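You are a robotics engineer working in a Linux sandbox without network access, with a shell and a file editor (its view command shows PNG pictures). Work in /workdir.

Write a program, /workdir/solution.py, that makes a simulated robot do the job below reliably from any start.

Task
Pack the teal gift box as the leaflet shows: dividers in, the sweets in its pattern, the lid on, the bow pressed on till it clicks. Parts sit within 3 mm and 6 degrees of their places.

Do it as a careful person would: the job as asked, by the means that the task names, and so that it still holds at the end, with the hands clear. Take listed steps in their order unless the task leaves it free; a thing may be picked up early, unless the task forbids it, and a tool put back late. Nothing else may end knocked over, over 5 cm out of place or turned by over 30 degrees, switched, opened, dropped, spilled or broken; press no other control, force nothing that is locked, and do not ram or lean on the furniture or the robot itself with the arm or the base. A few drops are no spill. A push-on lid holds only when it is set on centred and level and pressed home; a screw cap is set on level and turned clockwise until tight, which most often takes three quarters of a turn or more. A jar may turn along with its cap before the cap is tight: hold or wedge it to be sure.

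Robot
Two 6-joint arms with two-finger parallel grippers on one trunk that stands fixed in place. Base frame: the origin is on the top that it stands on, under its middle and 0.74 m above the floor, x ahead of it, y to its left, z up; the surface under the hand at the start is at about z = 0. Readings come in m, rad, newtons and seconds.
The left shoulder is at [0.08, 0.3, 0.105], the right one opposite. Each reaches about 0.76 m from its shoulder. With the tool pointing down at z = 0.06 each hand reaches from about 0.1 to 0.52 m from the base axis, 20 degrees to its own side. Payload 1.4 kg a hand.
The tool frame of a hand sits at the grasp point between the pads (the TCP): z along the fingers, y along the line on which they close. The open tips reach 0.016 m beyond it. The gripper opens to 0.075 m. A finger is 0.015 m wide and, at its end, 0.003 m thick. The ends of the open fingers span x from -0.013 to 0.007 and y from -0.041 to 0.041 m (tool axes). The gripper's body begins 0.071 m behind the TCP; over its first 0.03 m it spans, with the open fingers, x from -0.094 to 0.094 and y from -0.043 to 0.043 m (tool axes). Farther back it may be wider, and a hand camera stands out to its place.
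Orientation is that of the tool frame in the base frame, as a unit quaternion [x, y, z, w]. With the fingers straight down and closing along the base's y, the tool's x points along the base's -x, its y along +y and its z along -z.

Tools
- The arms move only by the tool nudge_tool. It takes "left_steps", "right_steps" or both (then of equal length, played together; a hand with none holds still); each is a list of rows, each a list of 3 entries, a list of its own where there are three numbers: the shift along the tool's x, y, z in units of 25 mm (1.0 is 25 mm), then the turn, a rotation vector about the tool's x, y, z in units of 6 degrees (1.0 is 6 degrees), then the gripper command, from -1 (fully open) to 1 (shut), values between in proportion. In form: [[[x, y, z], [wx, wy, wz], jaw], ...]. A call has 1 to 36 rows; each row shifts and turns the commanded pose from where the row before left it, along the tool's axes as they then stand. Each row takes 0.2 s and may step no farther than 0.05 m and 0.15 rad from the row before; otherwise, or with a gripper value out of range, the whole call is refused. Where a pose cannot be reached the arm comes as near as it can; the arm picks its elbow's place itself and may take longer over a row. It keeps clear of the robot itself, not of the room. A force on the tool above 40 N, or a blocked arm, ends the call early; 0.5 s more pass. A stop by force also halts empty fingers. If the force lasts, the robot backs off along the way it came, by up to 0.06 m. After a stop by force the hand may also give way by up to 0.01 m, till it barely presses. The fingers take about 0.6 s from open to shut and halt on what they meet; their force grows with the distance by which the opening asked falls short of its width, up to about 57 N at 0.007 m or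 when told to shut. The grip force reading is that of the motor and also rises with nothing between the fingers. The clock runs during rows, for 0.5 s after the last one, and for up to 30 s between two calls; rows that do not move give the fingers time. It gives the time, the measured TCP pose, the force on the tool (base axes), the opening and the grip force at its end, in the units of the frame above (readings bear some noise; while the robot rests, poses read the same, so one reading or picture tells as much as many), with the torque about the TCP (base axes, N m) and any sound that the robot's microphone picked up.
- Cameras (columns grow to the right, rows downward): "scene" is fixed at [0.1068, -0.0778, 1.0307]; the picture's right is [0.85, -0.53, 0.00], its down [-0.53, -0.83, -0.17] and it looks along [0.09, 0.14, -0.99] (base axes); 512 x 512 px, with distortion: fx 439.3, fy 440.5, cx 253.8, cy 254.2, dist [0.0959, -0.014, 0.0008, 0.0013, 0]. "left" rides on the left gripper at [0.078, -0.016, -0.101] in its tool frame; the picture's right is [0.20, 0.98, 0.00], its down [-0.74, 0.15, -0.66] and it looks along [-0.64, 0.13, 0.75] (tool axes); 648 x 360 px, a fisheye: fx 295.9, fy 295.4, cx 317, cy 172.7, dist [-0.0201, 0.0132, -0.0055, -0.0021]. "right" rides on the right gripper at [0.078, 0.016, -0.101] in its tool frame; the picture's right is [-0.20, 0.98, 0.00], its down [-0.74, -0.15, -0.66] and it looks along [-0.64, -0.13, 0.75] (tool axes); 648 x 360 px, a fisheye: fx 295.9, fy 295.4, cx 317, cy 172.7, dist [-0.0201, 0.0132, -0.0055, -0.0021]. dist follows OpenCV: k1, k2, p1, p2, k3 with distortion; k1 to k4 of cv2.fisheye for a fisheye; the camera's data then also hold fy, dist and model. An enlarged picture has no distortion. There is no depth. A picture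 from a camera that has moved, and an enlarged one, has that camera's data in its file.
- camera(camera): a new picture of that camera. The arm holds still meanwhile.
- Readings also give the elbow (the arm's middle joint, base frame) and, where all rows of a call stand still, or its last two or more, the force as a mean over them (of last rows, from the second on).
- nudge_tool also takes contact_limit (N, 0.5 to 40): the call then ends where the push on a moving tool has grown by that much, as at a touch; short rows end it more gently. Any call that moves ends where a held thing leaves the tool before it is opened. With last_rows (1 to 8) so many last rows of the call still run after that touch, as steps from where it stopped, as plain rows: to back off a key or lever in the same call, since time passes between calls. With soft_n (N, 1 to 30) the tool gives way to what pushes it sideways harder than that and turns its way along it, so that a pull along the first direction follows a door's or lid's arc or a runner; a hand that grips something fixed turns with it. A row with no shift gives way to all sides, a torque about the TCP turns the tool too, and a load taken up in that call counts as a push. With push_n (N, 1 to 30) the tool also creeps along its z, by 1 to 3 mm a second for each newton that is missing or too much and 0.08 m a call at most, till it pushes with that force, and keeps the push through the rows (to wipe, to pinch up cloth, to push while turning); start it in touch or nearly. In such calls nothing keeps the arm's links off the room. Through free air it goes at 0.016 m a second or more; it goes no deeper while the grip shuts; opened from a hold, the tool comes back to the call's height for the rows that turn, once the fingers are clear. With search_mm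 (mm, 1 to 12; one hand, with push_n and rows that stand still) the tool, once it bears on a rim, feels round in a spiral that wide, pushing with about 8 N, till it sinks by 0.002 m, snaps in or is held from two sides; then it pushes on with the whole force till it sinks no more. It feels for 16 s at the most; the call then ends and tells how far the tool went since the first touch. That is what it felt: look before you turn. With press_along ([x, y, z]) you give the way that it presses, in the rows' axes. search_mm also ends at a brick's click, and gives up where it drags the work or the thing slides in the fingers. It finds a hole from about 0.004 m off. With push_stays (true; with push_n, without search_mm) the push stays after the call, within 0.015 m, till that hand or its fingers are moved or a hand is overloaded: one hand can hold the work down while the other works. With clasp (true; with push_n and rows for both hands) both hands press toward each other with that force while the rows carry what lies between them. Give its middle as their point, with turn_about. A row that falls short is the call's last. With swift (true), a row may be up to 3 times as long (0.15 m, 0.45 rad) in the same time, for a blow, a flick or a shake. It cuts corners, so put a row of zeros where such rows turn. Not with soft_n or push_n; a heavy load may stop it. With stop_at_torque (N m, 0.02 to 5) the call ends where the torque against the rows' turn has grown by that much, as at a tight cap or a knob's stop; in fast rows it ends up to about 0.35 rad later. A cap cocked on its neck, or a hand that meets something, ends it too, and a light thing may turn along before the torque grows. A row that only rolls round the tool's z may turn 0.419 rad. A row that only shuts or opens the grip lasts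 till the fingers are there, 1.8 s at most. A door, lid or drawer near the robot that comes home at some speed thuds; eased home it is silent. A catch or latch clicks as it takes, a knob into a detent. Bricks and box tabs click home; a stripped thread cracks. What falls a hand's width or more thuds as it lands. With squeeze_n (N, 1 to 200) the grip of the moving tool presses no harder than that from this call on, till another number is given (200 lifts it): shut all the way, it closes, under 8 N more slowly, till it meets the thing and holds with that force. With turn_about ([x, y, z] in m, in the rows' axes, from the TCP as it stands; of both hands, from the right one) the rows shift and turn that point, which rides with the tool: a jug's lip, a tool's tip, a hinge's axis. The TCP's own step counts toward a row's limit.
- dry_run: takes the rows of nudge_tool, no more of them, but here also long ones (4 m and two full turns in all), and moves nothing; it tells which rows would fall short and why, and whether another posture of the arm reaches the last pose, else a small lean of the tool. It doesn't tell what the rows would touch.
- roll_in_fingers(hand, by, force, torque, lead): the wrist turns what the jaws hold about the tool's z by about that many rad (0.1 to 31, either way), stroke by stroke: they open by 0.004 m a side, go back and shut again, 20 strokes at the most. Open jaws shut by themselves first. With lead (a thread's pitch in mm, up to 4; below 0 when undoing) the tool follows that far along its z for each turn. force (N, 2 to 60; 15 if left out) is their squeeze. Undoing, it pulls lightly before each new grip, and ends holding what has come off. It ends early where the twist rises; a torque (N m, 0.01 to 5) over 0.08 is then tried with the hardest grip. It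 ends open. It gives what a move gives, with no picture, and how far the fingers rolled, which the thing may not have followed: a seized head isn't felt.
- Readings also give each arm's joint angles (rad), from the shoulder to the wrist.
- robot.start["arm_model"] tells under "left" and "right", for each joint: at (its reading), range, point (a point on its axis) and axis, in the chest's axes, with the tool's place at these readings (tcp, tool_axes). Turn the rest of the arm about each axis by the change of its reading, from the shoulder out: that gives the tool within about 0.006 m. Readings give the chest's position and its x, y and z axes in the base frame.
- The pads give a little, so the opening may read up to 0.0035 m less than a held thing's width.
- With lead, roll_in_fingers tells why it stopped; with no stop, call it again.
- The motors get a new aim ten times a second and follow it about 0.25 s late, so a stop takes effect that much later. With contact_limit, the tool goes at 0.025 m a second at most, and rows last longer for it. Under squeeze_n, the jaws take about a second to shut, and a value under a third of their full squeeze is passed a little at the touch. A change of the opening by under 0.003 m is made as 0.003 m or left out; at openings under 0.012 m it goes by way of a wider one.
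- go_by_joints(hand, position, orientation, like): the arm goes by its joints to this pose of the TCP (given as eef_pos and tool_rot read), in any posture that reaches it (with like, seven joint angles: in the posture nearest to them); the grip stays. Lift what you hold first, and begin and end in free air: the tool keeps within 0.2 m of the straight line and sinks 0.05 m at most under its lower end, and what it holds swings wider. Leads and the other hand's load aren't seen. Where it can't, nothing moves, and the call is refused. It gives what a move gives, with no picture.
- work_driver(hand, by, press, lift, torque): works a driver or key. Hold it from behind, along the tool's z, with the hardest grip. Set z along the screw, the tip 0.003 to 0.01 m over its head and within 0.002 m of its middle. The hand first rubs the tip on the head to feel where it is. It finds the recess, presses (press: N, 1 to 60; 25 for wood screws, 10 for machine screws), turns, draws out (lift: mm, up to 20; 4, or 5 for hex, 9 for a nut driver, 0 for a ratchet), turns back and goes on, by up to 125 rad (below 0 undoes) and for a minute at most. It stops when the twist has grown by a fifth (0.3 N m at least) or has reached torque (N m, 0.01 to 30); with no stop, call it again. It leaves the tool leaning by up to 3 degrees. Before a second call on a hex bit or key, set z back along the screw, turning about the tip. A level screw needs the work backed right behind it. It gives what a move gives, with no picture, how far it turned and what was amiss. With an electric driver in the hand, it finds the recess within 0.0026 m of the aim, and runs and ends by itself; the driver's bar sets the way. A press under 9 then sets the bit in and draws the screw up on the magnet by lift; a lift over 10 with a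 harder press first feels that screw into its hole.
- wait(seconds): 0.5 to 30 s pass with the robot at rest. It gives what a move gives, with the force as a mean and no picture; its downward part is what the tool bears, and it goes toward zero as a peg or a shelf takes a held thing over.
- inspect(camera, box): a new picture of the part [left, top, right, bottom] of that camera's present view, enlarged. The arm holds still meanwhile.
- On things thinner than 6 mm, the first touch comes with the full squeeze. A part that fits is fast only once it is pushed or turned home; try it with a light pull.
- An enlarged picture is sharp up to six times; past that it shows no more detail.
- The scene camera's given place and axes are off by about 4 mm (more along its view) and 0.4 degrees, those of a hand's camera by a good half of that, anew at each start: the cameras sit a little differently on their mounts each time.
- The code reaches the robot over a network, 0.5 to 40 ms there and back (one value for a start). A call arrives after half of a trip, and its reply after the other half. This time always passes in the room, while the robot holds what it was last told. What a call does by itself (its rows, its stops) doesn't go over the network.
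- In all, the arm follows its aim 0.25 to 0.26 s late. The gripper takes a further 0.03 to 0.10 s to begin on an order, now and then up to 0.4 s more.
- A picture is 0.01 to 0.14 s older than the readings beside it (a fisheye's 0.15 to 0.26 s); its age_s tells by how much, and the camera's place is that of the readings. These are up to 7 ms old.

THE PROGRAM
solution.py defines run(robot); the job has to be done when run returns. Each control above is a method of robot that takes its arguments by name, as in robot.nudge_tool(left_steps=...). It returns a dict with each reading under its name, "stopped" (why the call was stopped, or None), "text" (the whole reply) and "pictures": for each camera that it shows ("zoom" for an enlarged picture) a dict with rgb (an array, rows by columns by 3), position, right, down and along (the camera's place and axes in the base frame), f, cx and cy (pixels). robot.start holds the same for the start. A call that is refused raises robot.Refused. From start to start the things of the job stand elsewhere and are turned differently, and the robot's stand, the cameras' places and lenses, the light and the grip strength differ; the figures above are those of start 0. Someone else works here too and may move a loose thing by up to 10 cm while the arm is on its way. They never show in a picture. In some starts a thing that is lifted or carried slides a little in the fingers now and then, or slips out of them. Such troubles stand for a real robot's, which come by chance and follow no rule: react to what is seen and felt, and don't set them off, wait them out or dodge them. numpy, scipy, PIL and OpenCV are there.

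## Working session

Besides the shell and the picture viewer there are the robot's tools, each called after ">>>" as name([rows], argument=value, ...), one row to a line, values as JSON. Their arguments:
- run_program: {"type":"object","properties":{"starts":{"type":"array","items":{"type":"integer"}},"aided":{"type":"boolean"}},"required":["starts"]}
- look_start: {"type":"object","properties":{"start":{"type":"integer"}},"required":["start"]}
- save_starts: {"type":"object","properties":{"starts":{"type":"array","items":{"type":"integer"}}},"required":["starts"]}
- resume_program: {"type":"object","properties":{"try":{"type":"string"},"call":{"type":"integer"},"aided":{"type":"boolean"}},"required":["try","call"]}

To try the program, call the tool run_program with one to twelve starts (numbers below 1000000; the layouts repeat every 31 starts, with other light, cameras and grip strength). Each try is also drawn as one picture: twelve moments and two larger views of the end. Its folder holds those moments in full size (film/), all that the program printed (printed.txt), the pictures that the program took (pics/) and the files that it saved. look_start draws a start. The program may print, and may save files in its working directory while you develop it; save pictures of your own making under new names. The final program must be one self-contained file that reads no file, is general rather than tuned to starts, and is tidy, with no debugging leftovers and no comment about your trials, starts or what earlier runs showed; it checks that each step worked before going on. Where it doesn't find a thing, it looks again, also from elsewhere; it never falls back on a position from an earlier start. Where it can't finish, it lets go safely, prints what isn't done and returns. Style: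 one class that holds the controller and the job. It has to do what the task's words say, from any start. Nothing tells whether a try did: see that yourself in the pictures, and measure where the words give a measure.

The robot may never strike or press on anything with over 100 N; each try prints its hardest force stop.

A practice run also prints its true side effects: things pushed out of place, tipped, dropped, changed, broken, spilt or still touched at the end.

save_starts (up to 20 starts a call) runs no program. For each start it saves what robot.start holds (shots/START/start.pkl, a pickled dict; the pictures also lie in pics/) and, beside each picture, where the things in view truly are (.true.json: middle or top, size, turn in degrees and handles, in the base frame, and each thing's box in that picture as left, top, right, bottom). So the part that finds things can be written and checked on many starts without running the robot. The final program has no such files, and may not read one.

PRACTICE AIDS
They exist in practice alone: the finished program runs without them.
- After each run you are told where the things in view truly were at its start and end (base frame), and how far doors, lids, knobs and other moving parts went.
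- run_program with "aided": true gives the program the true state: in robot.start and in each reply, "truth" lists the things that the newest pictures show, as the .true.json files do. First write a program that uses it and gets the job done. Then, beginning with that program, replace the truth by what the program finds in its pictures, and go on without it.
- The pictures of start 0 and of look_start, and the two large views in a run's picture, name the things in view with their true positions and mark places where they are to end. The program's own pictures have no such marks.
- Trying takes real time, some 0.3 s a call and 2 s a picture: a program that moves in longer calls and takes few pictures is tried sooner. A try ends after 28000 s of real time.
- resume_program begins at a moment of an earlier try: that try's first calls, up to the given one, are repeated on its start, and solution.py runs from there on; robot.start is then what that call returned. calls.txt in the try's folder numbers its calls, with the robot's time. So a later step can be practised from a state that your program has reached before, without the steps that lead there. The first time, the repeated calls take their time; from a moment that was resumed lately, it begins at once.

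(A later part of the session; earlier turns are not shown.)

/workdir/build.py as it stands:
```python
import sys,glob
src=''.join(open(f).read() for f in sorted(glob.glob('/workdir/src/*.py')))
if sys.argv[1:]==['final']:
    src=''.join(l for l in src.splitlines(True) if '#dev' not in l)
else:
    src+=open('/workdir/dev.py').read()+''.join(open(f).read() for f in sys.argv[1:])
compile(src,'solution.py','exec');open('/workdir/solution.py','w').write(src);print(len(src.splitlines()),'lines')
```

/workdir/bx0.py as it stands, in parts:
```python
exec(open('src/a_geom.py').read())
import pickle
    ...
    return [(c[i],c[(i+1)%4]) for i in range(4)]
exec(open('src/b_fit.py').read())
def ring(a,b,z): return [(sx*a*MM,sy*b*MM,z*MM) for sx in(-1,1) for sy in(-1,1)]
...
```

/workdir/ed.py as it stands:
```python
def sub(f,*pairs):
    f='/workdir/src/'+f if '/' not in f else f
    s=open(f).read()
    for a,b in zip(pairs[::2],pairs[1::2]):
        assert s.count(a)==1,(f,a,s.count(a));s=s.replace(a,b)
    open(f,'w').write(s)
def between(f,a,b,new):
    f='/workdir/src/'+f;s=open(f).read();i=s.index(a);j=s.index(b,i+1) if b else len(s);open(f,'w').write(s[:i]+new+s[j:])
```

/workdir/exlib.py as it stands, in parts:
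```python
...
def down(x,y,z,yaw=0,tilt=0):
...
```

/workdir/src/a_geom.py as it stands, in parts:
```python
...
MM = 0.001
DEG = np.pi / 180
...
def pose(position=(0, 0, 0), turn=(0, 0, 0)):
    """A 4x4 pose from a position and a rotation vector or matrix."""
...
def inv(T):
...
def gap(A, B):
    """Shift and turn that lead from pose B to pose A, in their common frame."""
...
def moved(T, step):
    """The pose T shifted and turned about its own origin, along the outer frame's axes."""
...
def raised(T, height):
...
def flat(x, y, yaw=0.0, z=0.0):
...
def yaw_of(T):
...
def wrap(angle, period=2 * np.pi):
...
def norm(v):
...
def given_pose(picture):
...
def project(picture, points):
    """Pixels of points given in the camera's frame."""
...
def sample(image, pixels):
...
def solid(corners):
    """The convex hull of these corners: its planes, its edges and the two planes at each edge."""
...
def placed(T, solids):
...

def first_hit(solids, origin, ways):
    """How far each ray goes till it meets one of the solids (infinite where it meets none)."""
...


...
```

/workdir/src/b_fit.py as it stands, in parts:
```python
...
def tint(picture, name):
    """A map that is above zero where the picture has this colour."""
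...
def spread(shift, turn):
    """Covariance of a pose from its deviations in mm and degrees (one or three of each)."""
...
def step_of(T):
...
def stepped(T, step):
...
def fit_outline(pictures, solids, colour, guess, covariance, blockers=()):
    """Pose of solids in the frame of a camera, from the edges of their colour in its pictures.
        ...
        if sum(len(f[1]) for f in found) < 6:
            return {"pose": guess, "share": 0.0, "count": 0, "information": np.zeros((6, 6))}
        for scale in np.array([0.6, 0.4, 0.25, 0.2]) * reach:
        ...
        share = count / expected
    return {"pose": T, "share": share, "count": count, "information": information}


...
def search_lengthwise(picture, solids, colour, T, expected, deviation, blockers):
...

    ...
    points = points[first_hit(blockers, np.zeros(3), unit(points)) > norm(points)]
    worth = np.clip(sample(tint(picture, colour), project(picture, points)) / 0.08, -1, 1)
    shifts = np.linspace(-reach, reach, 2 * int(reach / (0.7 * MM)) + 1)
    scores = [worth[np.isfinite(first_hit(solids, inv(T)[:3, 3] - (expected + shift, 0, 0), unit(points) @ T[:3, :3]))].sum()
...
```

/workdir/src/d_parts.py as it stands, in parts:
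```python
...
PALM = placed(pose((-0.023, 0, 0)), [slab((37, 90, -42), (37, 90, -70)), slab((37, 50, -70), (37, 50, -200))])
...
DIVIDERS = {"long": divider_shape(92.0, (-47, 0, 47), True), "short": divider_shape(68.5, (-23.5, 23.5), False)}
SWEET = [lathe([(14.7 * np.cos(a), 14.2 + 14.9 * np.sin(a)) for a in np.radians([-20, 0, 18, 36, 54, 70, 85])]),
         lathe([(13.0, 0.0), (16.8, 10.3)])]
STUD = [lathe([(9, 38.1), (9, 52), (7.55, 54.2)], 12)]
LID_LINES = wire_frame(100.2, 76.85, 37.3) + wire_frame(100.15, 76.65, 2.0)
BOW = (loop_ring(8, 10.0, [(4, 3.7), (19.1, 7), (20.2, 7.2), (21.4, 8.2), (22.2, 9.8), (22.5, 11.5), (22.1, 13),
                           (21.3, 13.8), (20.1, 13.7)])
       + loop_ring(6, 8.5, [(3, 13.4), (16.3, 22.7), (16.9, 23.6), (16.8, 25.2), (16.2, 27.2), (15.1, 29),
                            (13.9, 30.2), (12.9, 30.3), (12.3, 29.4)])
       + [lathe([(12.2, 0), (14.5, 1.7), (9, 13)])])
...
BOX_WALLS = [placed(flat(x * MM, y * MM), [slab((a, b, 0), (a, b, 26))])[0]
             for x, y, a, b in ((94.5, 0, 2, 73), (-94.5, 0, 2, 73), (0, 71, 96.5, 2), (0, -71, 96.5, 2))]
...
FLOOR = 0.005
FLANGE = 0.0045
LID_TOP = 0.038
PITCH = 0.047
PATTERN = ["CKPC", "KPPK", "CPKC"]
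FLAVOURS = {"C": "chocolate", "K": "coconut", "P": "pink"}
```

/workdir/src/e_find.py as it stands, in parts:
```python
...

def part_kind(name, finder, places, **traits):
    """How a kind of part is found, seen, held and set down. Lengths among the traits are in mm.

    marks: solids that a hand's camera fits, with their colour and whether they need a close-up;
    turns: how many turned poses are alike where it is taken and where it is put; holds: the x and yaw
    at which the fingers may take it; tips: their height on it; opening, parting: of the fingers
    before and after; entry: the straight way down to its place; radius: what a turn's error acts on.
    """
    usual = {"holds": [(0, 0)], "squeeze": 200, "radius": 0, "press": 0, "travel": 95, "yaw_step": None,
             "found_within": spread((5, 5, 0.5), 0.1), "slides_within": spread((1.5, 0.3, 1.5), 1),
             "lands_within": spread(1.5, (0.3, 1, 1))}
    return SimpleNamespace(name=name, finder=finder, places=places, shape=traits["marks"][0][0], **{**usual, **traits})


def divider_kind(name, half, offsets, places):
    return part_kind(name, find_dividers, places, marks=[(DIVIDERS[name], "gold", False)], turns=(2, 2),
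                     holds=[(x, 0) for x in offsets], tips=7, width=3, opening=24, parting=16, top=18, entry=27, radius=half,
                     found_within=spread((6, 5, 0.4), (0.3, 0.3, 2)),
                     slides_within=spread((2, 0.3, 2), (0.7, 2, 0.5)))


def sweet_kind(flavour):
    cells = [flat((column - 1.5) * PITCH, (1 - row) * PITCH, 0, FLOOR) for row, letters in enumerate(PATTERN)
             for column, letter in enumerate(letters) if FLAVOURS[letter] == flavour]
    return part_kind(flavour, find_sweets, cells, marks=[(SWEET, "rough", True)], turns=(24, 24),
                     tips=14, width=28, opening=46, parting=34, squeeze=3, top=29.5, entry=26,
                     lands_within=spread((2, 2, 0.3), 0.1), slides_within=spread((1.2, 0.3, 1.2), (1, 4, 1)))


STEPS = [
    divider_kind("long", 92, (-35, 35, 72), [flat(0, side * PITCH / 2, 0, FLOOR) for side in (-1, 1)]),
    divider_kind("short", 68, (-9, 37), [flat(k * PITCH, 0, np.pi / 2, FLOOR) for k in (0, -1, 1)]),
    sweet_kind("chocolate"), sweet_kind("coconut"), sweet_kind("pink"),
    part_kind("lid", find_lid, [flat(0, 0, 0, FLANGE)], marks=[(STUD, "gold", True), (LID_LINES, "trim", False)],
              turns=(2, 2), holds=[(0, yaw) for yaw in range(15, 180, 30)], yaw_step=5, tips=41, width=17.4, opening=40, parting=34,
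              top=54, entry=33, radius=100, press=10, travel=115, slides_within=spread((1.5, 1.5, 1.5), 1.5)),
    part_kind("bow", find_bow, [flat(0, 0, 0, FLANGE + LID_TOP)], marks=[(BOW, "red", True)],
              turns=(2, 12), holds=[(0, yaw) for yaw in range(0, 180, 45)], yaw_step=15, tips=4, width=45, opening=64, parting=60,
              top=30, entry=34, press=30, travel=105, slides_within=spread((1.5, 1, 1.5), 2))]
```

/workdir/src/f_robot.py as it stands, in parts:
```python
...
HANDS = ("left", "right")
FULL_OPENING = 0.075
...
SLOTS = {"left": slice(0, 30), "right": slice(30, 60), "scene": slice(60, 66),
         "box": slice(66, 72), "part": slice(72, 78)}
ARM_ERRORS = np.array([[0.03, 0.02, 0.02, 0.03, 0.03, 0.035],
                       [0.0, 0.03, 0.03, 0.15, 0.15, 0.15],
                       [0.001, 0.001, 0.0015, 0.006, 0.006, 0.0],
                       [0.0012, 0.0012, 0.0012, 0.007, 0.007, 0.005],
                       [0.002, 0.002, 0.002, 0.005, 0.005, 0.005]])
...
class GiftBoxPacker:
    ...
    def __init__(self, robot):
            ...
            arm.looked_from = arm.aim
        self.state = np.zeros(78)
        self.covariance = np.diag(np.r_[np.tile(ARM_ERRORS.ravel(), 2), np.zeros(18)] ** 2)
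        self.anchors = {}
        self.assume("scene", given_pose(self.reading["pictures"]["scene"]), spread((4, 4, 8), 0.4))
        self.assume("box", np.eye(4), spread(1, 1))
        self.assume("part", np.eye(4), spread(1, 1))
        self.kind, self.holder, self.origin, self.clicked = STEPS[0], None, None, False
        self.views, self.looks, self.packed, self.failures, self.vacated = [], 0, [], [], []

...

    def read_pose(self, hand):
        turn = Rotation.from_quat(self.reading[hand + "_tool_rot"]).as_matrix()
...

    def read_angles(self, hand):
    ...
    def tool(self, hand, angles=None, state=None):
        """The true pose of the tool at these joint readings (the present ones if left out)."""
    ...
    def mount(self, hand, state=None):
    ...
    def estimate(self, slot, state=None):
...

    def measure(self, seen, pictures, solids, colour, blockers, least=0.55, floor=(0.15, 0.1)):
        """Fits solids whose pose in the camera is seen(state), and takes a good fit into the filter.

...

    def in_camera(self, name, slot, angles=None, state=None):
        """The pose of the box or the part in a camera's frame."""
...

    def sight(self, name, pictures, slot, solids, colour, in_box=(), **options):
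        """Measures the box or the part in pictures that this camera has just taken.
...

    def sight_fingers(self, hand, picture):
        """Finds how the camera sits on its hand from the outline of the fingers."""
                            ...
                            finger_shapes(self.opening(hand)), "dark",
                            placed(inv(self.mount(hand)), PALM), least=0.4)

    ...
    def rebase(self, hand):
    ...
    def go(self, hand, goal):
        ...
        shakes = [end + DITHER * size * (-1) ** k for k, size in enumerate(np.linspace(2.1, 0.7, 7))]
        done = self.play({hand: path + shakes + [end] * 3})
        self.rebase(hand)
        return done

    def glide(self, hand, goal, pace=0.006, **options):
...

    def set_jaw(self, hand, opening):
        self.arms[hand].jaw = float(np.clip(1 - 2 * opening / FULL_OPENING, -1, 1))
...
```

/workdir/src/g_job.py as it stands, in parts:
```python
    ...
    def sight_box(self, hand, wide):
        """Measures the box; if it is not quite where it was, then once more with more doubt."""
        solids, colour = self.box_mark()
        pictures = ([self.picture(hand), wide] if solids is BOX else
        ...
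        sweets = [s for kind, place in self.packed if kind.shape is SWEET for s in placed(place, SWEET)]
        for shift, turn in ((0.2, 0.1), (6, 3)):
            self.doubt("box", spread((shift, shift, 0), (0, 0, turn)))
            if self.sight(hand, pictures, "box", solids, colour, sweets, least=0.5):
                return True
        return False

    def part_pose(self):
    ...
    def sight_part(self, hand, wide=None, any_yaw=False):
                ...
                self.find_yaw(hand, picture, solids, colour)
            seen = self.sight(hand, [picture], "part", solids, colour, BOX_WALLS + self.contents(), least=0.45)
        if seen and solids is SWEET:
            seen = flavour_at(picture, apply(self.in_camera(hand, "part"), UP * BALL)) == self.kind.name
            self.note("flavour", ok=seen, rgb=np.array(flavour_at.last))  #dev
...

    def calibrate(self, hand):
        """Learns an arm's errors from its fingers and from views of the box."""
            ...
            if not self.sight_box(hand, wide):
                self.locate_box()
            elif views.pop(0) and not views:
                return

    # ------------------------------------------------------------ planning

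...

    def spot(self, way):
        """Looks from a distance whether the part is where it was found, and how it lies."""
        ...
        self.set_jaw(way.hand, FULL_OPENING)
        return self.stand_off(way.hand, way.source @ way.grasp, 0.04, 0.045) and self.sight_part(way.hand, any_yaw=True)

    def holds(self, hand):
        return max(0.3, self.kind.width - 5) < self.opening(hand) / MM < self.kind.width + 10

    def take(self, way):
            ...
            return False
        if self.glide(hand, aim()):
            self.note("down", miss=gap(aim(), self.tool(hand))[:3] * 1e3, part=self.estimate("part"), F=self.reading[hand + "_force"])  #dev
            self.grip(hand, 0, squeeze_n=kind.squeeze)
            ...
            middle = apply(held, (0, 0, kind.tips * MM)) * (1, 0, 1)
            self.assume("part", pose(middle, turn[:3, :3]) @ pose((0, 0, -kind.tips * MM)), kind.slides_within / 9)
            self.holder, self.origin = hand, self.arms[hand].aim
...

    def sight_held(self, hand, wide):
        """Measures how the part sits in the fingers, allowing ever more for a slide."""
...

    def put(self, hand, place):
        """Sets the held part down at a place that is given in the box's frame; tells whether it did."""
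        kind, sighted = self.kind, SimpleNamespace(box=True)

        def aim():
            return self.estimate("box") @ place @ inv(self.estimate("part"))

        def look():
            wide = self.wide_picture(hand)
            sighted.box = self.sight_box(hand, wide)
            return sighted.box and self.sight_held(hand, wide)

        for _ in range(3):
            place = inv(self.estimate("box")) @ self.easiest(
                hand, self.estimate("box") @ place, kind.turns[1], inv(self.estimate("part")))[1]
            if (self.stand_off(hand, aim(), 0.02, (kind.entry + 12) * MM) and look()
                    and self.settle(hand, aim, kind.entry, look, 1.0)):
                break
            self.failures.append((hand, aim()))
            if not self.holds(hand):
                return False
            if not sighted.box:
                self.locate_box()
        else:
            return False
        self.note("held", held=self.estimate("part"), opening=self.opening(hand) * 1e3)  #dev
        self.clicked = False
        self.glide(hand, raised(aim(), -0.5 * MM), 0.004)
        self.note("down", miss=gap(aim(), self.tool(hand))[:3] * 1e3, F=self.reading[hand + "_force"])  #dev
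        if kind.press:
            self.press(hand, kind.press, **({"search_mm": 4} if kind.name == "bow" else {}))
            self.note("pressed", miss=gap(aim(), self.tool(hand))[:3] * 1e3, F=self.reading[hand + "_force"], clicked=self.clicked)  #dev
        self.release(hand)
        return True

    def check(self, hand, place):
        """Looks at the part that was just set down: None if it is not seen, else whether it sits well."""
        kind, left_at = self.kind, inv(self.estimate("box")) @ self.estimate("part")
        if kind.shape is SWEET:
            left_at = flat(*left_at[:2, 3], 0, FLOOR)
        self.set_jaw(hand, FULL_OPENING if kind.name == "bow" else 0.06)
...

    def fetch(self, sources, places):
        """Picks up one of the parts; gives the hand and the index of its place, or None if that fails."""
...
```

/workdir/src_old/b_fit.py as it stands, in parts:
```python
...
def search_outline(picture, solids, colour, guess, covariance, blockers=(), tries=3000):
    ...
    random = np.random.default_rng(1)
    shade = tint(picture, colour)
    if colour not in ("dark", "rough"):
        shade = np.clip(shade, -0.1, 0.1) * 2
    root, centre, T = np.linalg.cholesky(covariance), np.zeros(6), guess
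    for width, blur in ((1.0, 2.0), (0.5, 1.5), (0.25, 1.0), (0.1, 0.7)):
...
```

View /workdir/v/a.jpg

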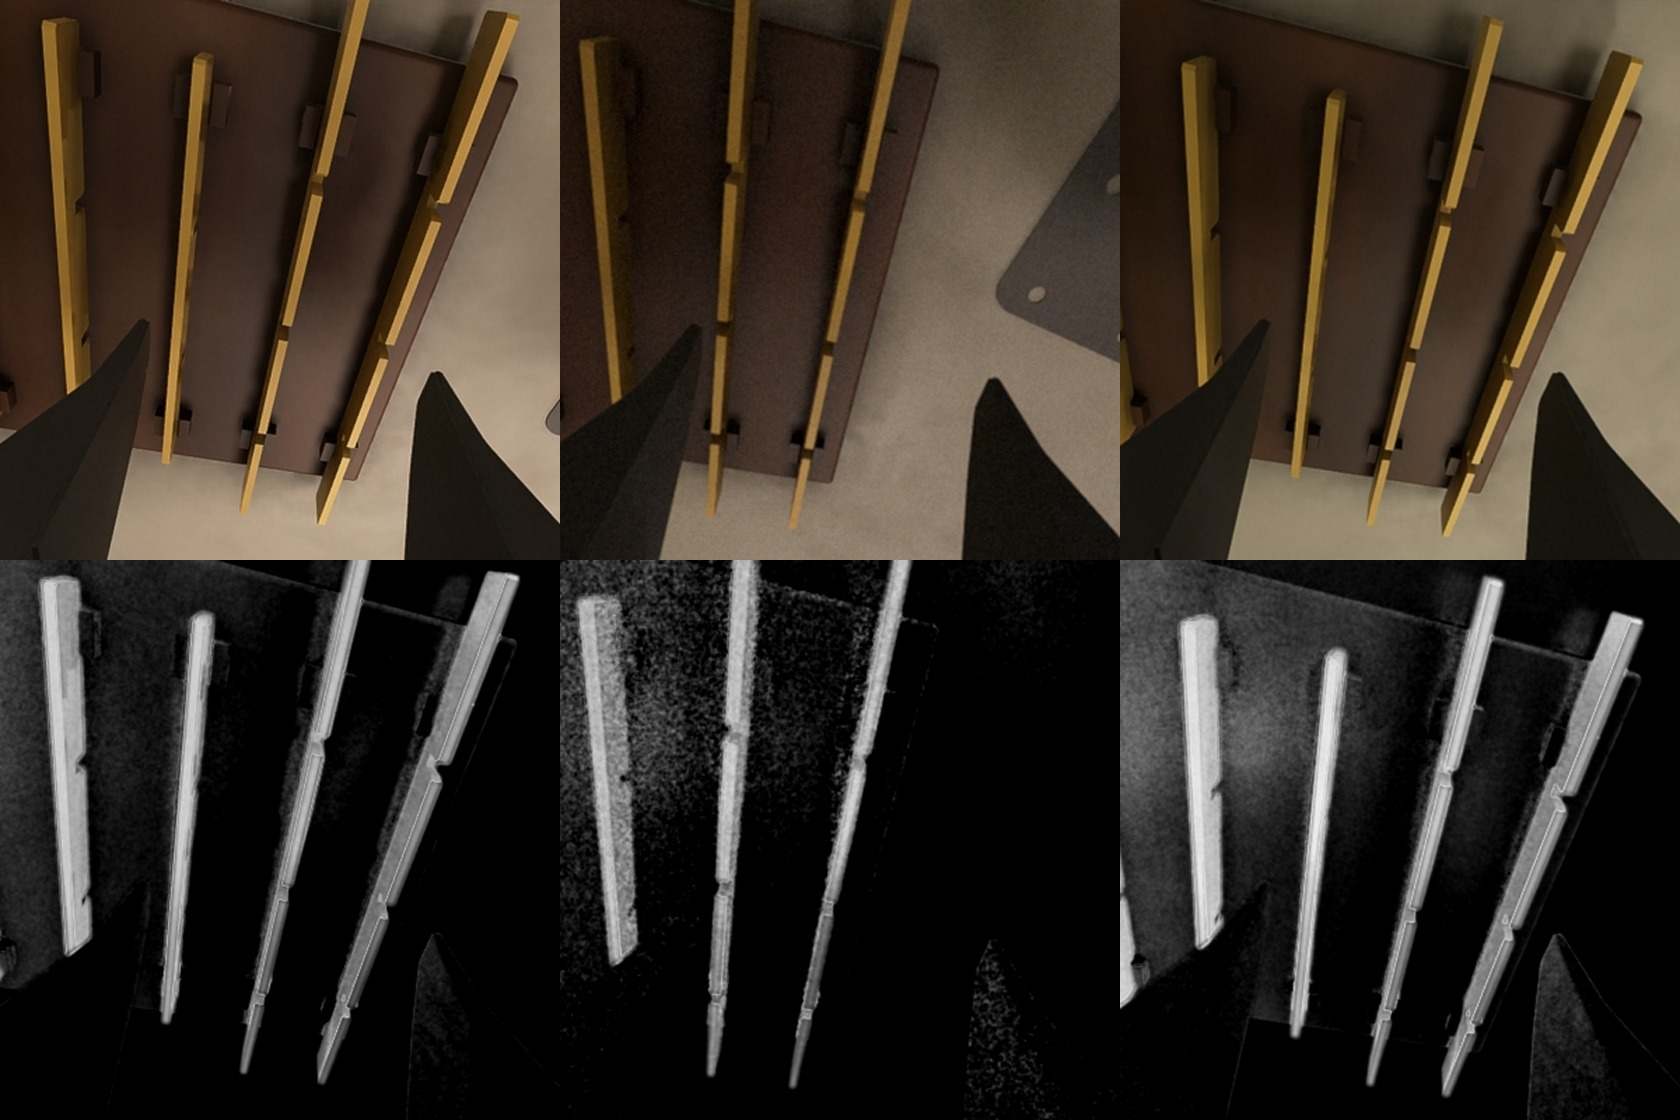

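```bash
cd /workdir; cat > p1.py <<'E'
from ed import *
sub('b_fit.py','''    worth = np.clip(sample(tint(picture, colour), project(picture, points)) / 0.08, -1, 1)
''','''    shade = tint(picture, colour)
    ground = cv2.morphologyEx(cv2.GaussianBlur(shade, (0, 0), 2.5), cv2.MORPH_OPEN, np.ones((71, 71), np.uint8))
    worth = np.clip(sample(shade - np.maximum(ground, -0.17), project(picture, points)) / 0.04 - 2, -1, 1)
''')
E
python p1.py; python build.py; python t28.py 38,46,55 36 46 | cut -c1-170;  python t28.py 35,53,61,41 30 230 | cut -c1-62 | awk '{printf "%s%s",$0,NR%3?" | ":"\n"}' | sed 's/ \[ *-\?[0-9 -]*//g'
```

```text
1565 lines
38 38 old 0.85 -4.7 new 0.88 5.7 best 7.1 sdx 1.0 [-388 -338 -285 -234 -185 -136  -80  -32  -19  -11   -6   -3   -3    0   -2  -27  -75 -122 -169 -217 -264 -310] 0.3s
38 40 old 0.88 -2.0 new 0.95 10.0 best 10.0 sdx 0.3 [-496 -446 -395 -342 -292 -239 -190 -138  -84  -35  -18   -7   -8  -10    0   -9  -10   -9   -8   -8   -7   -7] 0.2s
38 42 old 0.88 0.1 new 0.93 12.1 best 12.8 sdx 0.3 [-506 -456 -403 -354 -300 -247 -196 -147  -92  -44  -10   -8   -6   -2   -3   -7   -7   -6   -6] 0.2s
46 38 old 0.90 -4.3 new 0.92 -0.9 best -2.9 sdx 1.5 [-406 -355 -308 -256 -209 -160 -107  -61  -12   -1    0    0    0    0    0  -32  -79 -127 -174 -221 -267 -312] 0.3s
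46 40 old 0.81 -2.9 new 0.88 13.1 best 13.6 sdx 0.3 [-576 -526 -475 -427 -371 -319 -270 -218 -164 -115  -68  -26  -16  -18  -14   -1   -9  -13  -12  -12  -11  -11] 0.2s
46 42 old 0.84 -0.1 new 0.88 15.8 best 16.2 sdx 0.4 [-550 -497 -446 -396 -342 -292 -241 -191 -142  -91  -48  -24  -20  -14   -7    0   -9   -8   -8] 0.2s
55 37 old 0.90 -0.3 new 0.94 12.6 best 12.1 sdx 0.2 [-442 -391 -341 -290 -235 -186 -136  -85  -68  -55  -48  -45  -44  -43  -35   -6  -47  -94 -141 -189 -235 -282] 0.2s
55 39 old 0.86 -0.2 new 0.93 12.9 best 12.9 sdx 0.3 [-565 -516 -465 -411 -362 -313 -259 -204 -154 -105  -54  -14  -10   -6   -5    0   -4   -4   -4   -3   -2   -2] 0.2s
55 46 old 0.89 -0.2 new 0.99 13.4 best 13.5 sdx 0.4 [-23 -22 -21 -18 -16 -16 -14 -14 -14 -14 -14 -19 -23 -13  -6 -23 -23 -23 -22] 0.2s
35 37 old 0.91 1.3 new 0.91 0.1 best 0.0 sdx 0.8| 35 39 old 0.92 -1.5 new 0.93 -1.0 best 2.1 sdx 1.0| 35 41 old 0.94 -0.0 new 0.94 0.1 best 2.8 sdx 0.8
35 48 old 1.00 0.4 new 1.00 0.4 best 0.7 sdx 0.7| 35 51 old 1.00 0.2 new 1.00 0.2 best 0.0 sdx 0.8| 35 54 old 1.00 0.1 new 1.00 0.1 best 0.0 sdx 0.9
35 60 old 0.69 0.3 new 0.69 0.2 best 0.0 sdx 0.9| 35 63 old 0.90 0.6 new 0.90 0.6 best 0.7 sdx 0.9| 35 65 old 0.96 -0.6 new 0.96 -0.6 best -0.7 sdx 0.3
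35 72 old 0.95 -0.6 new 0.95 -0.6 best -0.7 sdx 0.3| 35 75 old 0.96 -0.1 new 0.96 -0.1 best -0.7 sdx 0.3| 35 78 old 0.96 -0.0 new 0.96 -0.0 best 0.0 sdx 0.3
35 84 old 0.62 -0.3 new 0.62 -0.4 best -4.2 sdx 1.3| 35 87 old 0.97 0.3 new 0.97 0.3 best -0.7 sdx 0.8| 35 89 old 0.99 -0.3 new 0.99 -0.2 best -0.7 sdx 0.2
35 95 old 0.84 -0.3 new 0.84 -0.3 best 0.0 sdx 0.3| 35 98 old 0.87 -0.1 new 0.85 -0.1 best 0.0 sdx 0.2| 35 101 old 0.87 -0.0 new 0.86 -0.0 best 0.0 sdx 0.2
35 104 old 0.86 0.0 new 0.86 0.0 best 0.0 sdx 0.2| 35 110 old 0.75 -1.1 new 0.84 -3.5 best -3.5 sdx 2.2| 35 112 old 0.99 0.1 new 0.99 0.1 best -0.7 sdx 0.7
35 114 old 0.96 -0.2 new 0.96 -0.2 best 0.0 sdx 0.3| 35 120 old 0.85 -0.1 new 0.85 -0.1 best 0.0 sdx 0.3| 35 123 old 0.88 -0.1 new 0.88 -0.1 best 0.0 sdx 0.2
35 126 old 0.88 0.0 new 0.88 0.0 best 0.0 sdx 0.2| 35 132 old 0.74 -0.7 new 0.73 -3.2 best -4.3 sdx 3.1| 35 134 old 0.96 -0.4 new 0.96 -0.4 best -1.4 sdx 0.7
35 136 old 0.99 0.3 new 0.99 0.3 best 0.0 sdx 0.2| 35 142 old 0.86 -0.1 new 0.86 -0.1 best 0.0 sdx 0.3| 35 145 old 0.84 -0.1 new 0.84 -0.1 best -0.0 sdx 0.2
35 148 old 0.86 0.1 new 0.87 0.1 best 0.0 sdx 0.2| 35 151 old 0.87 -0.0 new 0.87 -0.1 best 0.0 sdx 0.3| 35 154 old 0.84 0.0 new 0.84 0.1 best 0.0 sdx 0.2
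35 157 old 0.87 0.0 new 0.87 0.0 best 0.0 sdx 0.2| 35 163 old 0.77 -0.6 new 0.55 -2.6 best 2.1 sdx 3.4| 53 37 old 0.93 1.9 new 0.93 1.9 best 1.4 sdx 1.2
53 39 old 0.98 0.1 new 0.98 0.1 best 0.0 sdx 0.4| 53 41 old 0.98 0.2 new 0.98 0.2 best 0.0 sdx 0.3| 53 48 old 0.97 0.0 new 0.97 0.0 best 0.0 sdx 0.4
53 51 old 0.96 -0.0 new 0.96 -0.0 best 0.0 sdx 0.4| 53 54 old 0.97 -0.1 new 0.97 -0.2 best -0.7 sdx 0.4| 53 57 old 0.97 0.0 new 0.97 0.0 best -0.7 sdx 0.4
53 60 old 0.97 -0.1 new 0.97 -0.1 best -0.7 sdx 0.4| 53 63 old 0.99 0.0 new 0.99 0.0 best -0.7 sdx 0.4| 53 69 old 0.70 0.7 new 0.67 -0.3 best 2.8 sdx 1.5
53 72 old 0.99 0.8 new 0.98 0.8 best 0.7 sdx 1.0| 53 74 old 0.98 0.6 new 0.98 0.6 best 0.7 sdx 0.4| 53 76 old 0.98 0.3 new 0.98 0.4 best 0.0 sdx 0.3
53 82 old 0.95 -0.2 new 0.95 -0.2 best -0.7 sdx 0.4| 53 85 old 0.94 -0.0 new 0.94 -0.0 best -0.0 sdx 0.5| 53 91 old 0.96 -1.0 new 0.91 -1.4 best 0.7 sdx 1.3
53 93 old 1.00 2.4 new 1.00 2.5 best 1.4 sdx 1.3| 53 95 old 1.00 -0.1 new 1.00 -0.1 best 0.0 sdx 0.6| 53 101 old 0.81 0.2 new 0.81 0.3 best 0.0 sdx 0.6
53 104 old 0.84 -0.1 new 0.83 -0.2 best -0.7 sdx 0.7| 53 107 old 0.84 -0.2 new 0.84 -0.2 best -0.7 sdx 0.7| 53 110 old 0.86 -0.0 new 0.84 -0.2 best -0.0 sdx 0.7
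53 113 old 0.83 -0.2 new 0.83 -0.2 best -0.7 sdx 0.7| 53 116 old 0.83 -0.1 new 0.84 -0.1 best 0.0 sdx 0.8| 53 119 old 0.83 -0.1 new 0.84 -0.1 best -0.7 sdx 0.8
53 125 old 0.64 -1.0 new 0.65 -1.8 best -1.4 sdx 1.8| 53 136 old 1.00 2.3 new 1.00 2.4 best 1.4 sdx 1.2| 53 138 old 0.98 -0.2 new 0.99 -0.2 best -0.7 sdx 0.6
53 144 old 0.53 0.3 new 0.53 0.3 best -0.0 sdx 0.7| 53 147 old 0.29 -1.8 new 0.20 -2.3 best -2.1 sdx 0.9| 53 147 old 0.56 -7.1 new 0.51 -7.8 best -8.6 sdx 1.9
53 150 old 0.10 -8.4 new 0.28 -0.4 best -3.5 sdx 2.1| 53 150 old 0.50 -11.2 new 0.54 -11.2 best -11.4 sdx 1.5| 53 153 old 0.18 -0.1 new 0.19 -0.1 best 13.6 sdx 2.2
53 153 old 0.39 -17.7 new 0.38 -10.1 best -12.9 sdx 2.5| 53 156 old 0.18 -1.7 new 0.20 -2.3 best 20.0 sdx 6.5| 53 156 old 0.21 -3.9 new 0.49 23.9 best 13.6 sdx 2.8
53 159 old 0.16 -1.9 new 0.00 0.0 best 13.6 sdx 16.3| 53 159 old 0.33 -7.9 new 0.40 -9.7 best -3.6 sdx 1.0| 53 212 old 0.93 2.2 new 0.94 2.2 best 1.4 sdx 1.2
53 214 old 0.94 0.2 new 0.94 0.2 best 0.0 sdx 0.6| 53 220 old 0.85 -0.9 new 0.83 -1.0 best -1.4 sdx 0.6| 53 223 old 0.84 -0.3 new 0.84 -0.3 best -0.7 sdx 0.7
53 226 old 0.79 -0.2 new 0.79 -0.2 best -0.7 sdx 0.7| 53 229 old 0.83 -0.2 new 0.83 -0.2 best -0.7 sdx 0.7| 61 61 old 0.98 -0.3 new 0.98 -0.3 best 0.0 sdx 1.0
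61 63 old 0.96 -0.7 new 0.96 -0.7 best 0.0 sdx 0.4| 61 65 old 0.97 -0.4 new 0.97 -0.4 best 0.0 sdx 0.3| 61 67 old 0.97 -0.0 new 0.98 -0.0 best 0.0 sdx 0.4
61 73 old 0.95 0.1 new 0.95 0.1 best 0.0 sdx 0.4| 61 76 old 0.96 -0.1 new 0.97 -0.1 best -0.7 sdx 0.4| 61 79 old 0.96 -0.1 new 0.96 -0.1 best -0.7 sdx 0.4
61 82 old 0.96 -0.0 new 0.96 -0.0 best -0.7 sdx 0.4| 61 88 old 0.58 1.0 new 0.57 1.1 best 2.8 sdx 1.4| 61 90 old 0.98 5.4 new 0.98 5.5 best 5.7 sdx 0.9
61 92 old 0.97 -0.2 new 0.98 -0.2 best 0.0 sdx 0.4| 61 94 old 0.97 -0.3 new 0.98 -0.3 best 0.0 sdx 0.3| 61 100 old 0.97 -0.0 new 0.97 -0.0 best -0.0 sdx 0.4
61 103 old 0.96 -0.1 new 0.96 -0.1 best -0.7 sdx 0.4| 61 106 old 0.96 -0.0 new 0.96 -0.0 best -0.7 sdx 0.4| 61 109 old 0.96 0.0 new 0.96 0.0 best -0.7 sdx 0.4
61 115 old 0.90 1.0 new 0.85 1.2 best 2.1 sdx 1.4| 61 117 old 1.00 3.5 new 1.00 3.5 best 2.9 sdx 0.9| 61 119 old 1.00 0.8 new 1.00 0.8 best 0.7 sdx 0.3
61 121 old 0.98 -0.4 new 0.98 -0.4 best -0.7 sdx 0.3| 61 128 old 0.85 -0.0 new 0.85 -0.0 best 0.0 sdx 0.3| 61 131 old 0.89 -0.0 new 0.89 -0.0 best 0.0 sdx 0.3
61 134 old 0.90 0.0 new 0.90 0.0 best 0.0 sdx 0.3| 61 137 old 0.89 0.1 new 0.89 0.1 best 0.0 sdx 0.3| 61 140 old 0.88 -0.1 new 0.88 -0.1 best -0.7 sdx 0.3
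61 146 old 0.45 -0.2 new 0.45 -4.6 best -3.5 sdx 4.8| 61 149 old 0.97 2.3 new 0.97 2.3 best 2.1 sdx 0.8| 61 151 old 0.99 -0.3 new 0.99 -0.3 best 0.0 sdx 0.3
61 153 old 0.98 0.3 new 0.98 0.3 best 0.0 sdx 0.3| 61 160 old 0.88 -0.4 new 0.88 -0.4 best -0.7 sdx 0.4| 61 163 old 0.86 -0.0 new 0.87 -0.1 best 0.0 sdx 0.3
61 166 old 0.88 -0.1 new 0.86 -0.0 best 0.0 sdx 0.4| 61 169 old 0.86 -0.1 new 0.86 -0.1 best 0.0 sdx 0.3| 61 175 old 0.45 -1.5 new 0.43 -4.8 best -1.4 sdx 2.3
61 178 old 0.90 -1.9 new 0.88 -1.9 best -0.7 sdx 0.9| 61 227 old 1.00 4.3 new 1.00 4.3 best 3.6 sdx 0.9| 61 229 old 0.97 1.4 new 0.97 1.4 best 1.4 sdx 0.3
41 37 old 0.87 2.7 new 0.85 2.7 best 2.9 sdx 1.0| 41 39 old 0.98 1.0 new 0.98 1.0 best 1.4 sdx 0.3| 41 46 old 0.99 -0.6 new 0.99 -0.7 best -0.7 sdx 0.3
41 49 old 0.97 0.0 new 0.97 0.0 best -0.7 sdx 0.3| 41 52 old 0.97 0.0 new 0.97 0.0 best 0.0 sdx 0.3| 41 55 old 0.97 0.0 new 0.97 0.0 best 0.0 sdx 0.3
41 61 old 0.82 -0.1 new 0.80 -0.1 best -2.1 sdx 1.3| 41 64 old 0.89 -4.4 new 0.95 3.6 best 4.3 sdx 0.9| 41 66 old 0.93 7.8 new 0.87 4.6 best 7.9 sdx 1.0
41 68 old 0.93 0.3 new 0.93 0.4 best 0.7 sdx 0.5| 41 70 old 0.93 -0.0 new 0.94 -0.1 best -0.7 sdx 0.5| 41 77 old 1.00 -0.2 new 1.00 -0.2 best 0.0 sdx 0.7
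41 80 old 1.00 0.1 new 1.00 0.2 best 0.0 sdx 0.8| 41 83 old 0.99 0.1 new 0.99 0.1 best 0.0 sdx 0.9| 41 89 old 0.64 -0.2 new 0.69 -0.0 best 1.4 sdx 0.8
41 92 old 0.93 1.7 new 0.94 1.7 best 1.4 sdx 0.3| 41 94 old 0.97 0.2 new 0.97 0.2 best -0.7 sdx 0.5| 41 101 old 0.81 -0.2 new 0.81 -0.2 best 0.0 sdx 0.4
41 104 old 0.84 -0.3 new 0.84 -0.5 best -21.2 sdx 0.7| 41 107 old 0.84 -0.0 new 0.84 -0.0 best -20.6 sdx 0.8| 41 110 old 0.84 0.0 new 0.85 0.0 best -20.6 sdx 0.8
41 116 old 0.53 -2.0 new 0.53 -8.2 best 0.7 sdx 1.9| 41 119 old 0.95 0.5 new 0.95 0.5 best 0.0 sdx 0.9| 41 121 old 0.97 -0.0 new 0.97 0.0 best 0.0 sdx 0.3
41 123 old 0.97 0.1 new 0.97 0.1 best 0.0 sdx 0.3| 41 130 old 0.87 -0.6 new 0.87 -0.6 best -0.7 sdx 0.3| 41 133 old 0.87 -0.0 new 0.87 -0.0 best 0.0 sdx 0.3
41 136 old 0.84 0.1 new 0.84 0.1 best 0.0 sdx 0.3| 41 139 old 0.89 0.1 new 0.89 0.1 best 0.0 sdx 0.3| 41 145 old 0.50 -1.2 new 0.42 -1.9 best 0.7 sdx 3.0
41 148 old 0.92 1.8 new 0.92 1.8 best 1.4 sdx 0.2| 41 150 old 0.97 0.8 new 0.97 0.8 best 0.0 sdx 0.5| 41 152 old 0.95 -0.2 new 0.96 -0.2 best -0.7 sdx 0.4
41 154 old 0.96 -0.4 new 0.96 -0.5 best -0.7 sdx 0.4| 41 161 old 0.84 0.2 new 0.84 0.2 best -0.0 sdx 0.3| 41 164 old 0.83 -0.4 new 0.82 -0.7 best -19.8 sdx 1.0
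41 167 old 0.83 0.1 new 0.83 -0.3 best -19.9 sdx 0.9| 41 170 old 0.85 -0.0 new 0.84 0.4 best 0.7 sdx 0.7| 41 176 old 0.53 -1.0 new 0.52 -8.1 best 0.7 sdx 1.9
```

```bash
cd /workdir; cat > p1.py <<'E'
from ed import *
sub('a_geom.py','''def first_hit(''','''def veils(solids):
    """Solids in a camera's frame, drawn toward it so that they hide all that overlaps them."""
    return [solid(0.1 * s["corners"]) for s in solids]


def first_hit(''')
sub('f_robot.py','''        self.state = np.zeros(78)
        self.covariance = np.diag(np.r_[np.tile(ARM_ERRORS.ravel(), 2), np.zeros(18)] ** 2)
        self.anchors = {}
        self.assume("scene", given_pose(self.reading["pictures"]["scene"]), spread((4, 4, 8), 0.4))
        self.assume("box", np.eye(4), spread(1, 1))
        self.assume("part", np.eye(4), spread(1, 1))
''','''        self.start_filter()
''',', self.failures, self.vacated = [], 0, [], [], []',', self.failures = [], 0, [], []',
'''    def read_pose(self, hand):''','''    def start_filter(self):
        self.state, self.anchors = np.zeros(78), {}
        self.covariance = np.diag(np.r_[np.tile(ARM_ERRORS.ravel(), 2), np.zeros(18)] ** 2)
        self.assume("scene", given_pose(self.robot.start["pictures"]["scene"]), spread((4, 4, 8), 0.4))
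        self.assume("box", np.eye(4), spread(1, 1))
        self.assume("part", np.eye(4), spread(1, 1))

    def read_pose(self, hand):''')
between('f_robot.py','    def measure(','    def in_camera(','''    def measure(self, seen, pictures, solids, colour, blockers, least, slot=None, slack=None):
        """Fits solids whose pose in the camera is seen(state), and takes a good fit into the filter.

        The thing in the slot may have been displaced within slack; that is believed if it fits clearly better.
        """
        guess = seen(self.state)
        slopes = np.column_stack([step_of(inv(guess) @ seen(self.state + 1e-5 * e))
                                  for e in np.eye(len(self.state))]) / 1e-5
        prior = slopes @ self.covariance @ slopes.T + spread(0.01, 0.005)
        fit = fit_outline(pictures, solids, colour, guess, 2 * prior, blockers)
        if slack is not None and fit.share < 0.9:
            wider = prior + slopes[:, SLOTS[slot]] @ slack @ slopes[:, SLOTS[slot]].T
            other = fit_outline(pictures, solids, colour, guess, 2 * wider, blockers)
            if other.share > max(fit.share, least) + 0.1:
                self.note("displaced", slot=slot, share=fit.share)  #dev
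                self.doubt(slot, slack)
                fit, prior = other, wider
        self.note("fit", fit=vars(fit), guess=guess, prior=prior, colour=colour, pictures=pictures, solids=solids, blockers=blockers)  #dev
        if fit.share < least or fit.count < 15:
            return False
        noise = np.linalg.inv(fit.information + 1e-6 * np.linalg.inv(prior))
        innovation = step_of(inv(guess) @ fit.pose)
        innovation += noise @ np.linalg.solve(2 * prior, innovation)
        weights = np.linalg.inv(prior + noise + spread(0.15, 0.1))
        if innovation @ weights @ innovation > 60:
            self.note("surprise", value=innovation @ weights @ innovation)  #dev
            return False
        target = stepped(guess, prior @ weights @ innovation)
        for _ in range(2):
            miss = step_of(inv(seen(self.state)) @ target)
            self.state += self.covariance @ slopes.T @ np.linalg.solve(prior, miss)
        self.covariance -= self.covariance @ slopes.T @ weights @ slopes @ self.covariance
        return True

''')
between('f_robot.py','    def sight(self','    def sight_fingers(','''    def sight(self, name, pictures, slot, solids, colour, in_box=(), least=0.45, slack=None):
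        """Measures the box or the part in pictures that this camera has just taken.

        Solids that stand in the box, given in its frame, are known to hide what is behind them,
        and to leave no edge where a divider is seen against them.
        """
        angles = self.read_angles(name) if name in HANDS else None
        blockers = self.blockers(name) + placed(self.in_camera(name, "box"), in_box)
        if slot == "box" and self.holder == name:
            blockers += placed(self.in_camera(name, "part"), self.kind.shape)
        if slot == "part" and self.kind.slender:
            blockers += veils(placed(self.in_camera(name, "box"), self.contents()))
        return self.measure(lambda state: self.in_camera(name, slot, angles, state),
                            pictures, solids, colour, blockers, least, slot, slack)

''')
sub('f_robot.py','placed(inv(self.mount(hand)), PALM), least=0.4)','placed(inv(self.mount(hand)), PALM), 0.4)',
'''        done = self.play({hand: path + shakes + [end] * 3})
        self.rebase(hand)
        return done
''','''        self.play({hand: path + shakes + [end] * 3})
        self.rebase(hand)
        return norm(gap(goal, self.tool(hand))[:3]) < 0.01
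''','''    def set_jaw(''','''    def lower(self, hand, goal, pace):
        """Glides down to a goal, and on a little if friction holds the arm back; gives how high it ends."""
        if self.glide(hand, goal, pace):
            miss = gap(goal, self.tool(hand))[:3]
            if norm(miss) > 1.3 * MM:
                self.note("creep", miss=miss * 1e3)  #dev
                self.glide(hand, moved(goal, miss * min(1, 4 * MM / norm(miss))), pace)
        return gap(self.tool(hand), goal)[2]

    def set_jaw(''')
sub('b_fit.py','return {"pose": guess, "share": 0.0, "count": 0, "information": np.zeros((6, 6))}','return SimpleNamespace(pose=guess, share=0.0, count=0, information=np.zeros((6, 6)))',
'return {"pose": T, "share": share, "count": count, "information": information}','return SimpleNamespace(pose=T, share=share, count=count, information=information)')
between('e_find.py','def part_kind(',None,'''def part_kind(name, finder, places, **traits):
    """How a kind of part is found, seen, held and set down. Lengths among the traits are in mm.

    marks: solids that a hand's camera fits, with their colour and whether they need a close-up;
    turns: how many turned poses are alike where it is taken and where it is put; holds: the x and yaw
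    at which the fingers may take it; tips: their height on it; width: what a sound grip reads;
    opening, parting: of the fingers before and after; entry: the straight way down to its place;
    radius: what a turn's error acts on; leeway: how far from its place it may seem, sideways and upward.
    """
    usual = {"holds": [(0, 0)], "squeeze": 200, "radius": 0, "press": 0, "travel": 95, "yaw_step": None,
             "slender": False, "leeway": (2.4, 3), "found_within": spread((5, 5, 0.5), 0.1),
             "lands_within": spread(1.5, (0.3, 1, 1))}
    return SimpleNamespace(name=name, finder=finder, places=places, shape=traits["marks"][0][0], **{**usual, **traits})


def divider_kind(name, half, offsets, places):
    return part_kind(name, find_dividers, places, marks=[(DIVIDERS[name], "gold", False)], slender=True, turns=(2, 2),
                     holds=[(x, 0) for x in offsets], tips=7, width=(0.3, 6), opening=24, parting=16, top=18, entry=27,
                     radius=half, leeway=(5, 5), found_within=spread((7, 5, 0.4), (0.3, 0.3, 2)),
                     held_within=spread((1, 0.1, 0.6), (0.2, 0.4, 0.15)), slides_within=spread((6, 0.3, 5), (0.5, 6, 0.5)))


def sweet_kind(flavour):
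    cells = [flat((column - 1.5) * PITCH, (1 - row) * PITCH, 0, FLOOR) for row, letters in enumerate(PATTERN)
             for column, letter in enumerate(letters) if FLAVOURS[letter] == flavour]
    return part_kind(flavour, find_sweets, cells, marks=[(SWEET, "rough", True)], turns=(24, 24), tips=14,
                     width=(23, 29.5), opening=46, parting=34, squeeze=3, top=29.5, entry=26,
                     lands_within=spread((2, 2, 0.3), 0.1), held_within=spread((1, 0.3, 1), 0.2),
                     slides_within=spread((4, 0.5, 4), 0.2))


STEPS = [
    divider_kind("long", 92, (-35, 35, 72), [flat(0, side * PITCH / 2, 0, FLOOR) for side in (-1, 1)]),
    divider_kind("short", 68, (-9, 37), [flat(k * PITCH, 0, np.pi / 2, FLOOR) for k in (0, -1, 1)]),
    sweet_kind("chocolate"), sweet_kind("coconut"), sweet_kind("pink"),
    part_kind("lid", find_lid, [flat(0, 0, 0, FLANGE)], marks=[(STUD, "gold", True), (LID_LINES, "trim", False)],
              turns=(2, 2), holds=[(0, yaw) for yaw in range(15, 180, 30)], yaw_step=5, tips=41, width=(13, 22),
              opening=40, parting=34, top=54, entry=33, radius=100, press=10, travel=115,
              held_within=spread(1, 1), slides_within=spread(4, 4)),
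    part_kind("bow", find_bow, [flat(0, 0, 0, FLANGE + LID_TOP)], marks=[(BOW, "red", True)],
              turns=(2, 12), holds=[(0, yaw) for yaw in range(0, 180, 45)], yaw_step=15, tips=4, width=(36, 50),
              opening=64, parting=60, top=30, entry=34, press=30, travel=105,
              held_within=spread((1, 0.7, 1), 1.5), slides_within=spread((4, 2, 4), 6))]
''')
sub('g_job.py','''        for shift, turn in ((0.2, 0.1), (6, 3)):
            self.doubt("box", spread((shift, shift, 0), (0, 0, turn)))
            if self.sight(hand, pictures, "box", solids, colour, sweets, least=0.5):
                return True
        return False
''','''        self.doubt("box", spread((0.2, 0.2, 0), (0, 0, 0.1)))
        return self.sight(hand, pictures, "box", solids, colour, sweets, 0.5, spread((6, 6, 0), (0, 0, 3)))
''','''        """Measures the box; if it is not quite where it was, then once more with more doubt."""
''','''        """Measures the box, which may have been nudged since the last look."""
''','''            seen = self.sight(hand, [picture], "part", solids, colour, BOX_WALLS + self.contents(), least=0.45)
''','''            seen = self.sight(hand, [picture], "part", solids, colour, BOX_WALLS + self.contents(),
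                              slack=self.kind.slides_within if self.holder else None)
''','''        return max(0.3, self.kind.width - 5) < self.opening(hand) / MM < self.kind.width + 10
''','''        return self.kind.width[0] < self.opening(hand) / MM < self.kind.width[1]
''','        if self.glide(hand, aim()):\n','        if self.lower(hand, aim(), 0.006) < 4 * MM:\n','kind.slides_within / 9)','kind.held_within)',
'''        return self.stand_off(way.hand, way.source @ way.grasp, 0.04, 0.045) and self.sight_part(way.hand, any_yaw=True)
''','''        there = (self.view_part(way.hand, way.source) if self.kind.slender
                 else self.stand_off(way.hand, way.source @ way.grasp, 0.04, 0.045))
        return there and self.sight_part(way.hand, any_yaw=True)
''','''    def spot(self''','''    def view_part(self, hand, T, roll=0.0):
        """Moves to a look at a part at this pose; a slender one is seen from its side."""
        if self.kind.slender:
            across = wrap(yaw_of(T) + np.pi / 2 - self.facing(hand, T[:3, 3]), np.pi)
            roll = across - np.clip(across, -30 * DEG, 30 * DEG) + roll / 2
        return self.go(hand, self.view_pose(hand, T[:3, 3], roll, T[2, 3] + (self.kind.top + 45) * MM))

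    def spot(self''')
between('g_job.py','    def calibrate(','    # ------------------------------------------------------------ planning','''    def calibrate(self):
        """Learns the arms' errors from their fingers and from views of the box; anew if the box moved meanwhile."""
        for attempt in range(4):
            self.start_filter()
            self.locate_box()
            before, sighted = self.in_camera("scene", "box"), 0
            for hand in HANDS[::-1]:
                self.park(*set(HANDS) - {hand})
                for roll, opening in ((0, FULL_OPENING), (-75 * DEG, 0.03), (75 * DEG, 0.055)):
                    self.set_jaw(hand, opening)
                    self.go(hand, self.view_pose(hand, self.estimate("box")[:3, 3], roll))
                    wide = self.wide_picture(hand)
                    self.sight_fingers(hand, wide)
                    sighted += self.sight_box(hand, wide)
            self.locate_box()
            shift = step_of(inv(before) @ self.in_camera("scene", "box"))
            self.note("calibrated", sighted=sighted, shift=np.r_[shift[:3] * 1e3, shift[3:] / DEG])  #dev
            if sighted >= 5 - attempt and norm(shift[:2]) < 4 * MM and abs(shift[5]) < 2 * DEG:
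                return

''')
between('g_job.py','    def sight_held(','    def fetch(','''    def put(self, hand, place):
        """Sets the held part down at a place that is given in the box's frame; tells whether it did.

        A part that meets something on its way down is lifted and aimed anew, a divider a little farther along.
        """
        kind, sighted, stops = self.kind, SimpleNamespace(box=True), 0

        def aim():
            along = 3.5 * MM * kind.slender * (0, 1, -1, 2, -2)[stops]
            return self.estimate("box") @ place @ pose((along, 0, 0)) @ inv(self.estimate("part"))

        def look():
            wide = self.wide_picture(hand)
            sighted.box = self.sight_box(hand, wide)
            self.doubt("part", kind.held_within / 9)
            return sighted.box and self.holds(hand) and self.sight_part(hand, wide)

        self.doubt("part", kind.held_within)
        for _ in range(5):
            place = inv(self.estimate("box")) @ self.easiest(
                hand, self.estimate("box") @ place, kind.turns[1], inv(self.estimate("part")))[1]
            if (self.stand_off(hand, aim(), 0.02, (kind.entry + 12) * MM) and look()
                    and self.settle(hand, aim, kind.entry, look, 1.0)):
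                self.note("held", held=self.estimate("part"), opening=self.opening(hand) * 1e3)  #dev
                if self.seat(hand, aim()):
                    self.release(hand)
                    return True
                self.glide(hand, raised(aim(), kind.entry * MM))
                stops += 1
            else:
                self.failures.append((hand, aim()))
            if not self.holds(hand):
                return False
            if not sighted.box:
                self.locate_box()
        return False

    def seat(self, hand, goal):
        """Lowers the held part, presses it home if it needs that, and tells whether it went all the way."""
        self.clicked = False
        self.lower(hand, raised(goal, -0.5 * MM), 0.004)
        self.note("down", miss=gap(goal, self.tool(hand))[:3] * 1e3, F=self.reading[hand + "_force"])  #dev
        if self.kind.press:
            self.press(hand, self.kind.press, **({"search_mm": 4} if self.kind.name == "bow" else {}))
            self.note("pressed", miss=gap(goal, self.tool(hand))[:3] * 1e3, F=self.reading[hand + "_force"], clicked=self.clicked)  #dev
        return gap(self.tool(hand), goal)[2] < 4.5 * MM

    def check(self, hand, place):
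        """Looks at the part that was just set down: None if it is not seen, else whether it sits well."""
        kind, left_at = self.kind, inv(self.estimate("box")) @ self.estimate("part")
        if kind.shape is SWEET:
            left_at = flat(*left_at[:2, 3], 0, FLOOR)
        self.set_jaw(hand, FULL_OPENING if kind.name == "bow" else 0.06)
        sits = None
        for attempt, roll in enumerate((0, 50 * DEG, -50 * DEG)):
            if attempt or kind.slender:
                self.view_part(hand, self.estimate("box") @ place, roll)
            else:
                self.go(hand, self.tool(hand))
            wide = self.wide_picture(hand)
            if kind.name != "bow" and not self.sight_box(hand, wide):
                self.locate_box()
                continue
            self.assume("part", self.estimate("box") @ left_at, (1 + 3 * attempt) * kind.lands_within)
            if self.sight_part(hand, wide):
                miss = step_of(inv(self.estimate("box") @ place) @ self.estimate("part")) / MM
                tilt = np.arccos(min(1.0, self.estimate("part")[2, 2]))
                self.note("check", miss=miss[:3], tilt=tilt / DEG)  #dev
                if norm(miss[:2]) < kind.leeway[0] and abs(miss[2]) + kind.radius * tilt < kind.leeway[1]:
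                    return True
                if sits is False:
                    break
                sits = False
        return sits

''')
sub('g_job.py','''        self.locate_box()
        for hand in HANDS[::-1]:
            self.calibrate(hand)
        for kind in STEPS:''','''        self.calibrate()
        for kind in STEPS:''')
E
python p1.py; python build.py; grep -n "slides_within\|\.width\|\[\"share\"\]\|\[\"pose\"\]" src/*.py | cut -c1-150; cat e9.py
```

```text
1615 lines
src/e_find.py:64:             if low < p.width < high and p.length < 2.6 * p.width and p.area > 0.65 * p.length * p.width]
src/e_find.py:65:    return [p.middle for p in sorted(found, key=lambda p: p.length / p.width)]
src/e_find.py:87:                   if -10 < p.length - length < 28 and p.width < 34 and p.area > 2.4 * p.length]
src/e_find.py:152:                     held_within=spread((1, 0.1, 0.6), (0.2, 0.4, 0.15)), slides_within=spread((6, 0.3, 5), (0.5, 6, 0.5)))
src/e_find.py:161:                     slides_within=spread((4, 0.5, 4), 0.2))
src/e_find.py:171:              held_within=spread(1, 1), slides_within=spread(4, 4)),
src/e_find.py:175:              held_within=spread((1, 0.7, 1), 1.5), slides_within=spread((4, 2, 4), 6))]
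src/g_job.py:138:                              slack=self.kind.slides_within if self.holder else None)
src/g_job.py:278:        return self.kind.width[0] < self.opening(hand) / MM < self.kind.width[1]

def experiment(p):
    p.locate_box()
    for hand in HANDS[::-1]: p.calibrate(hand)
    for kind in STEPS[-2:]: p.pack_all(kind)
    p.park(*HANDS)
```

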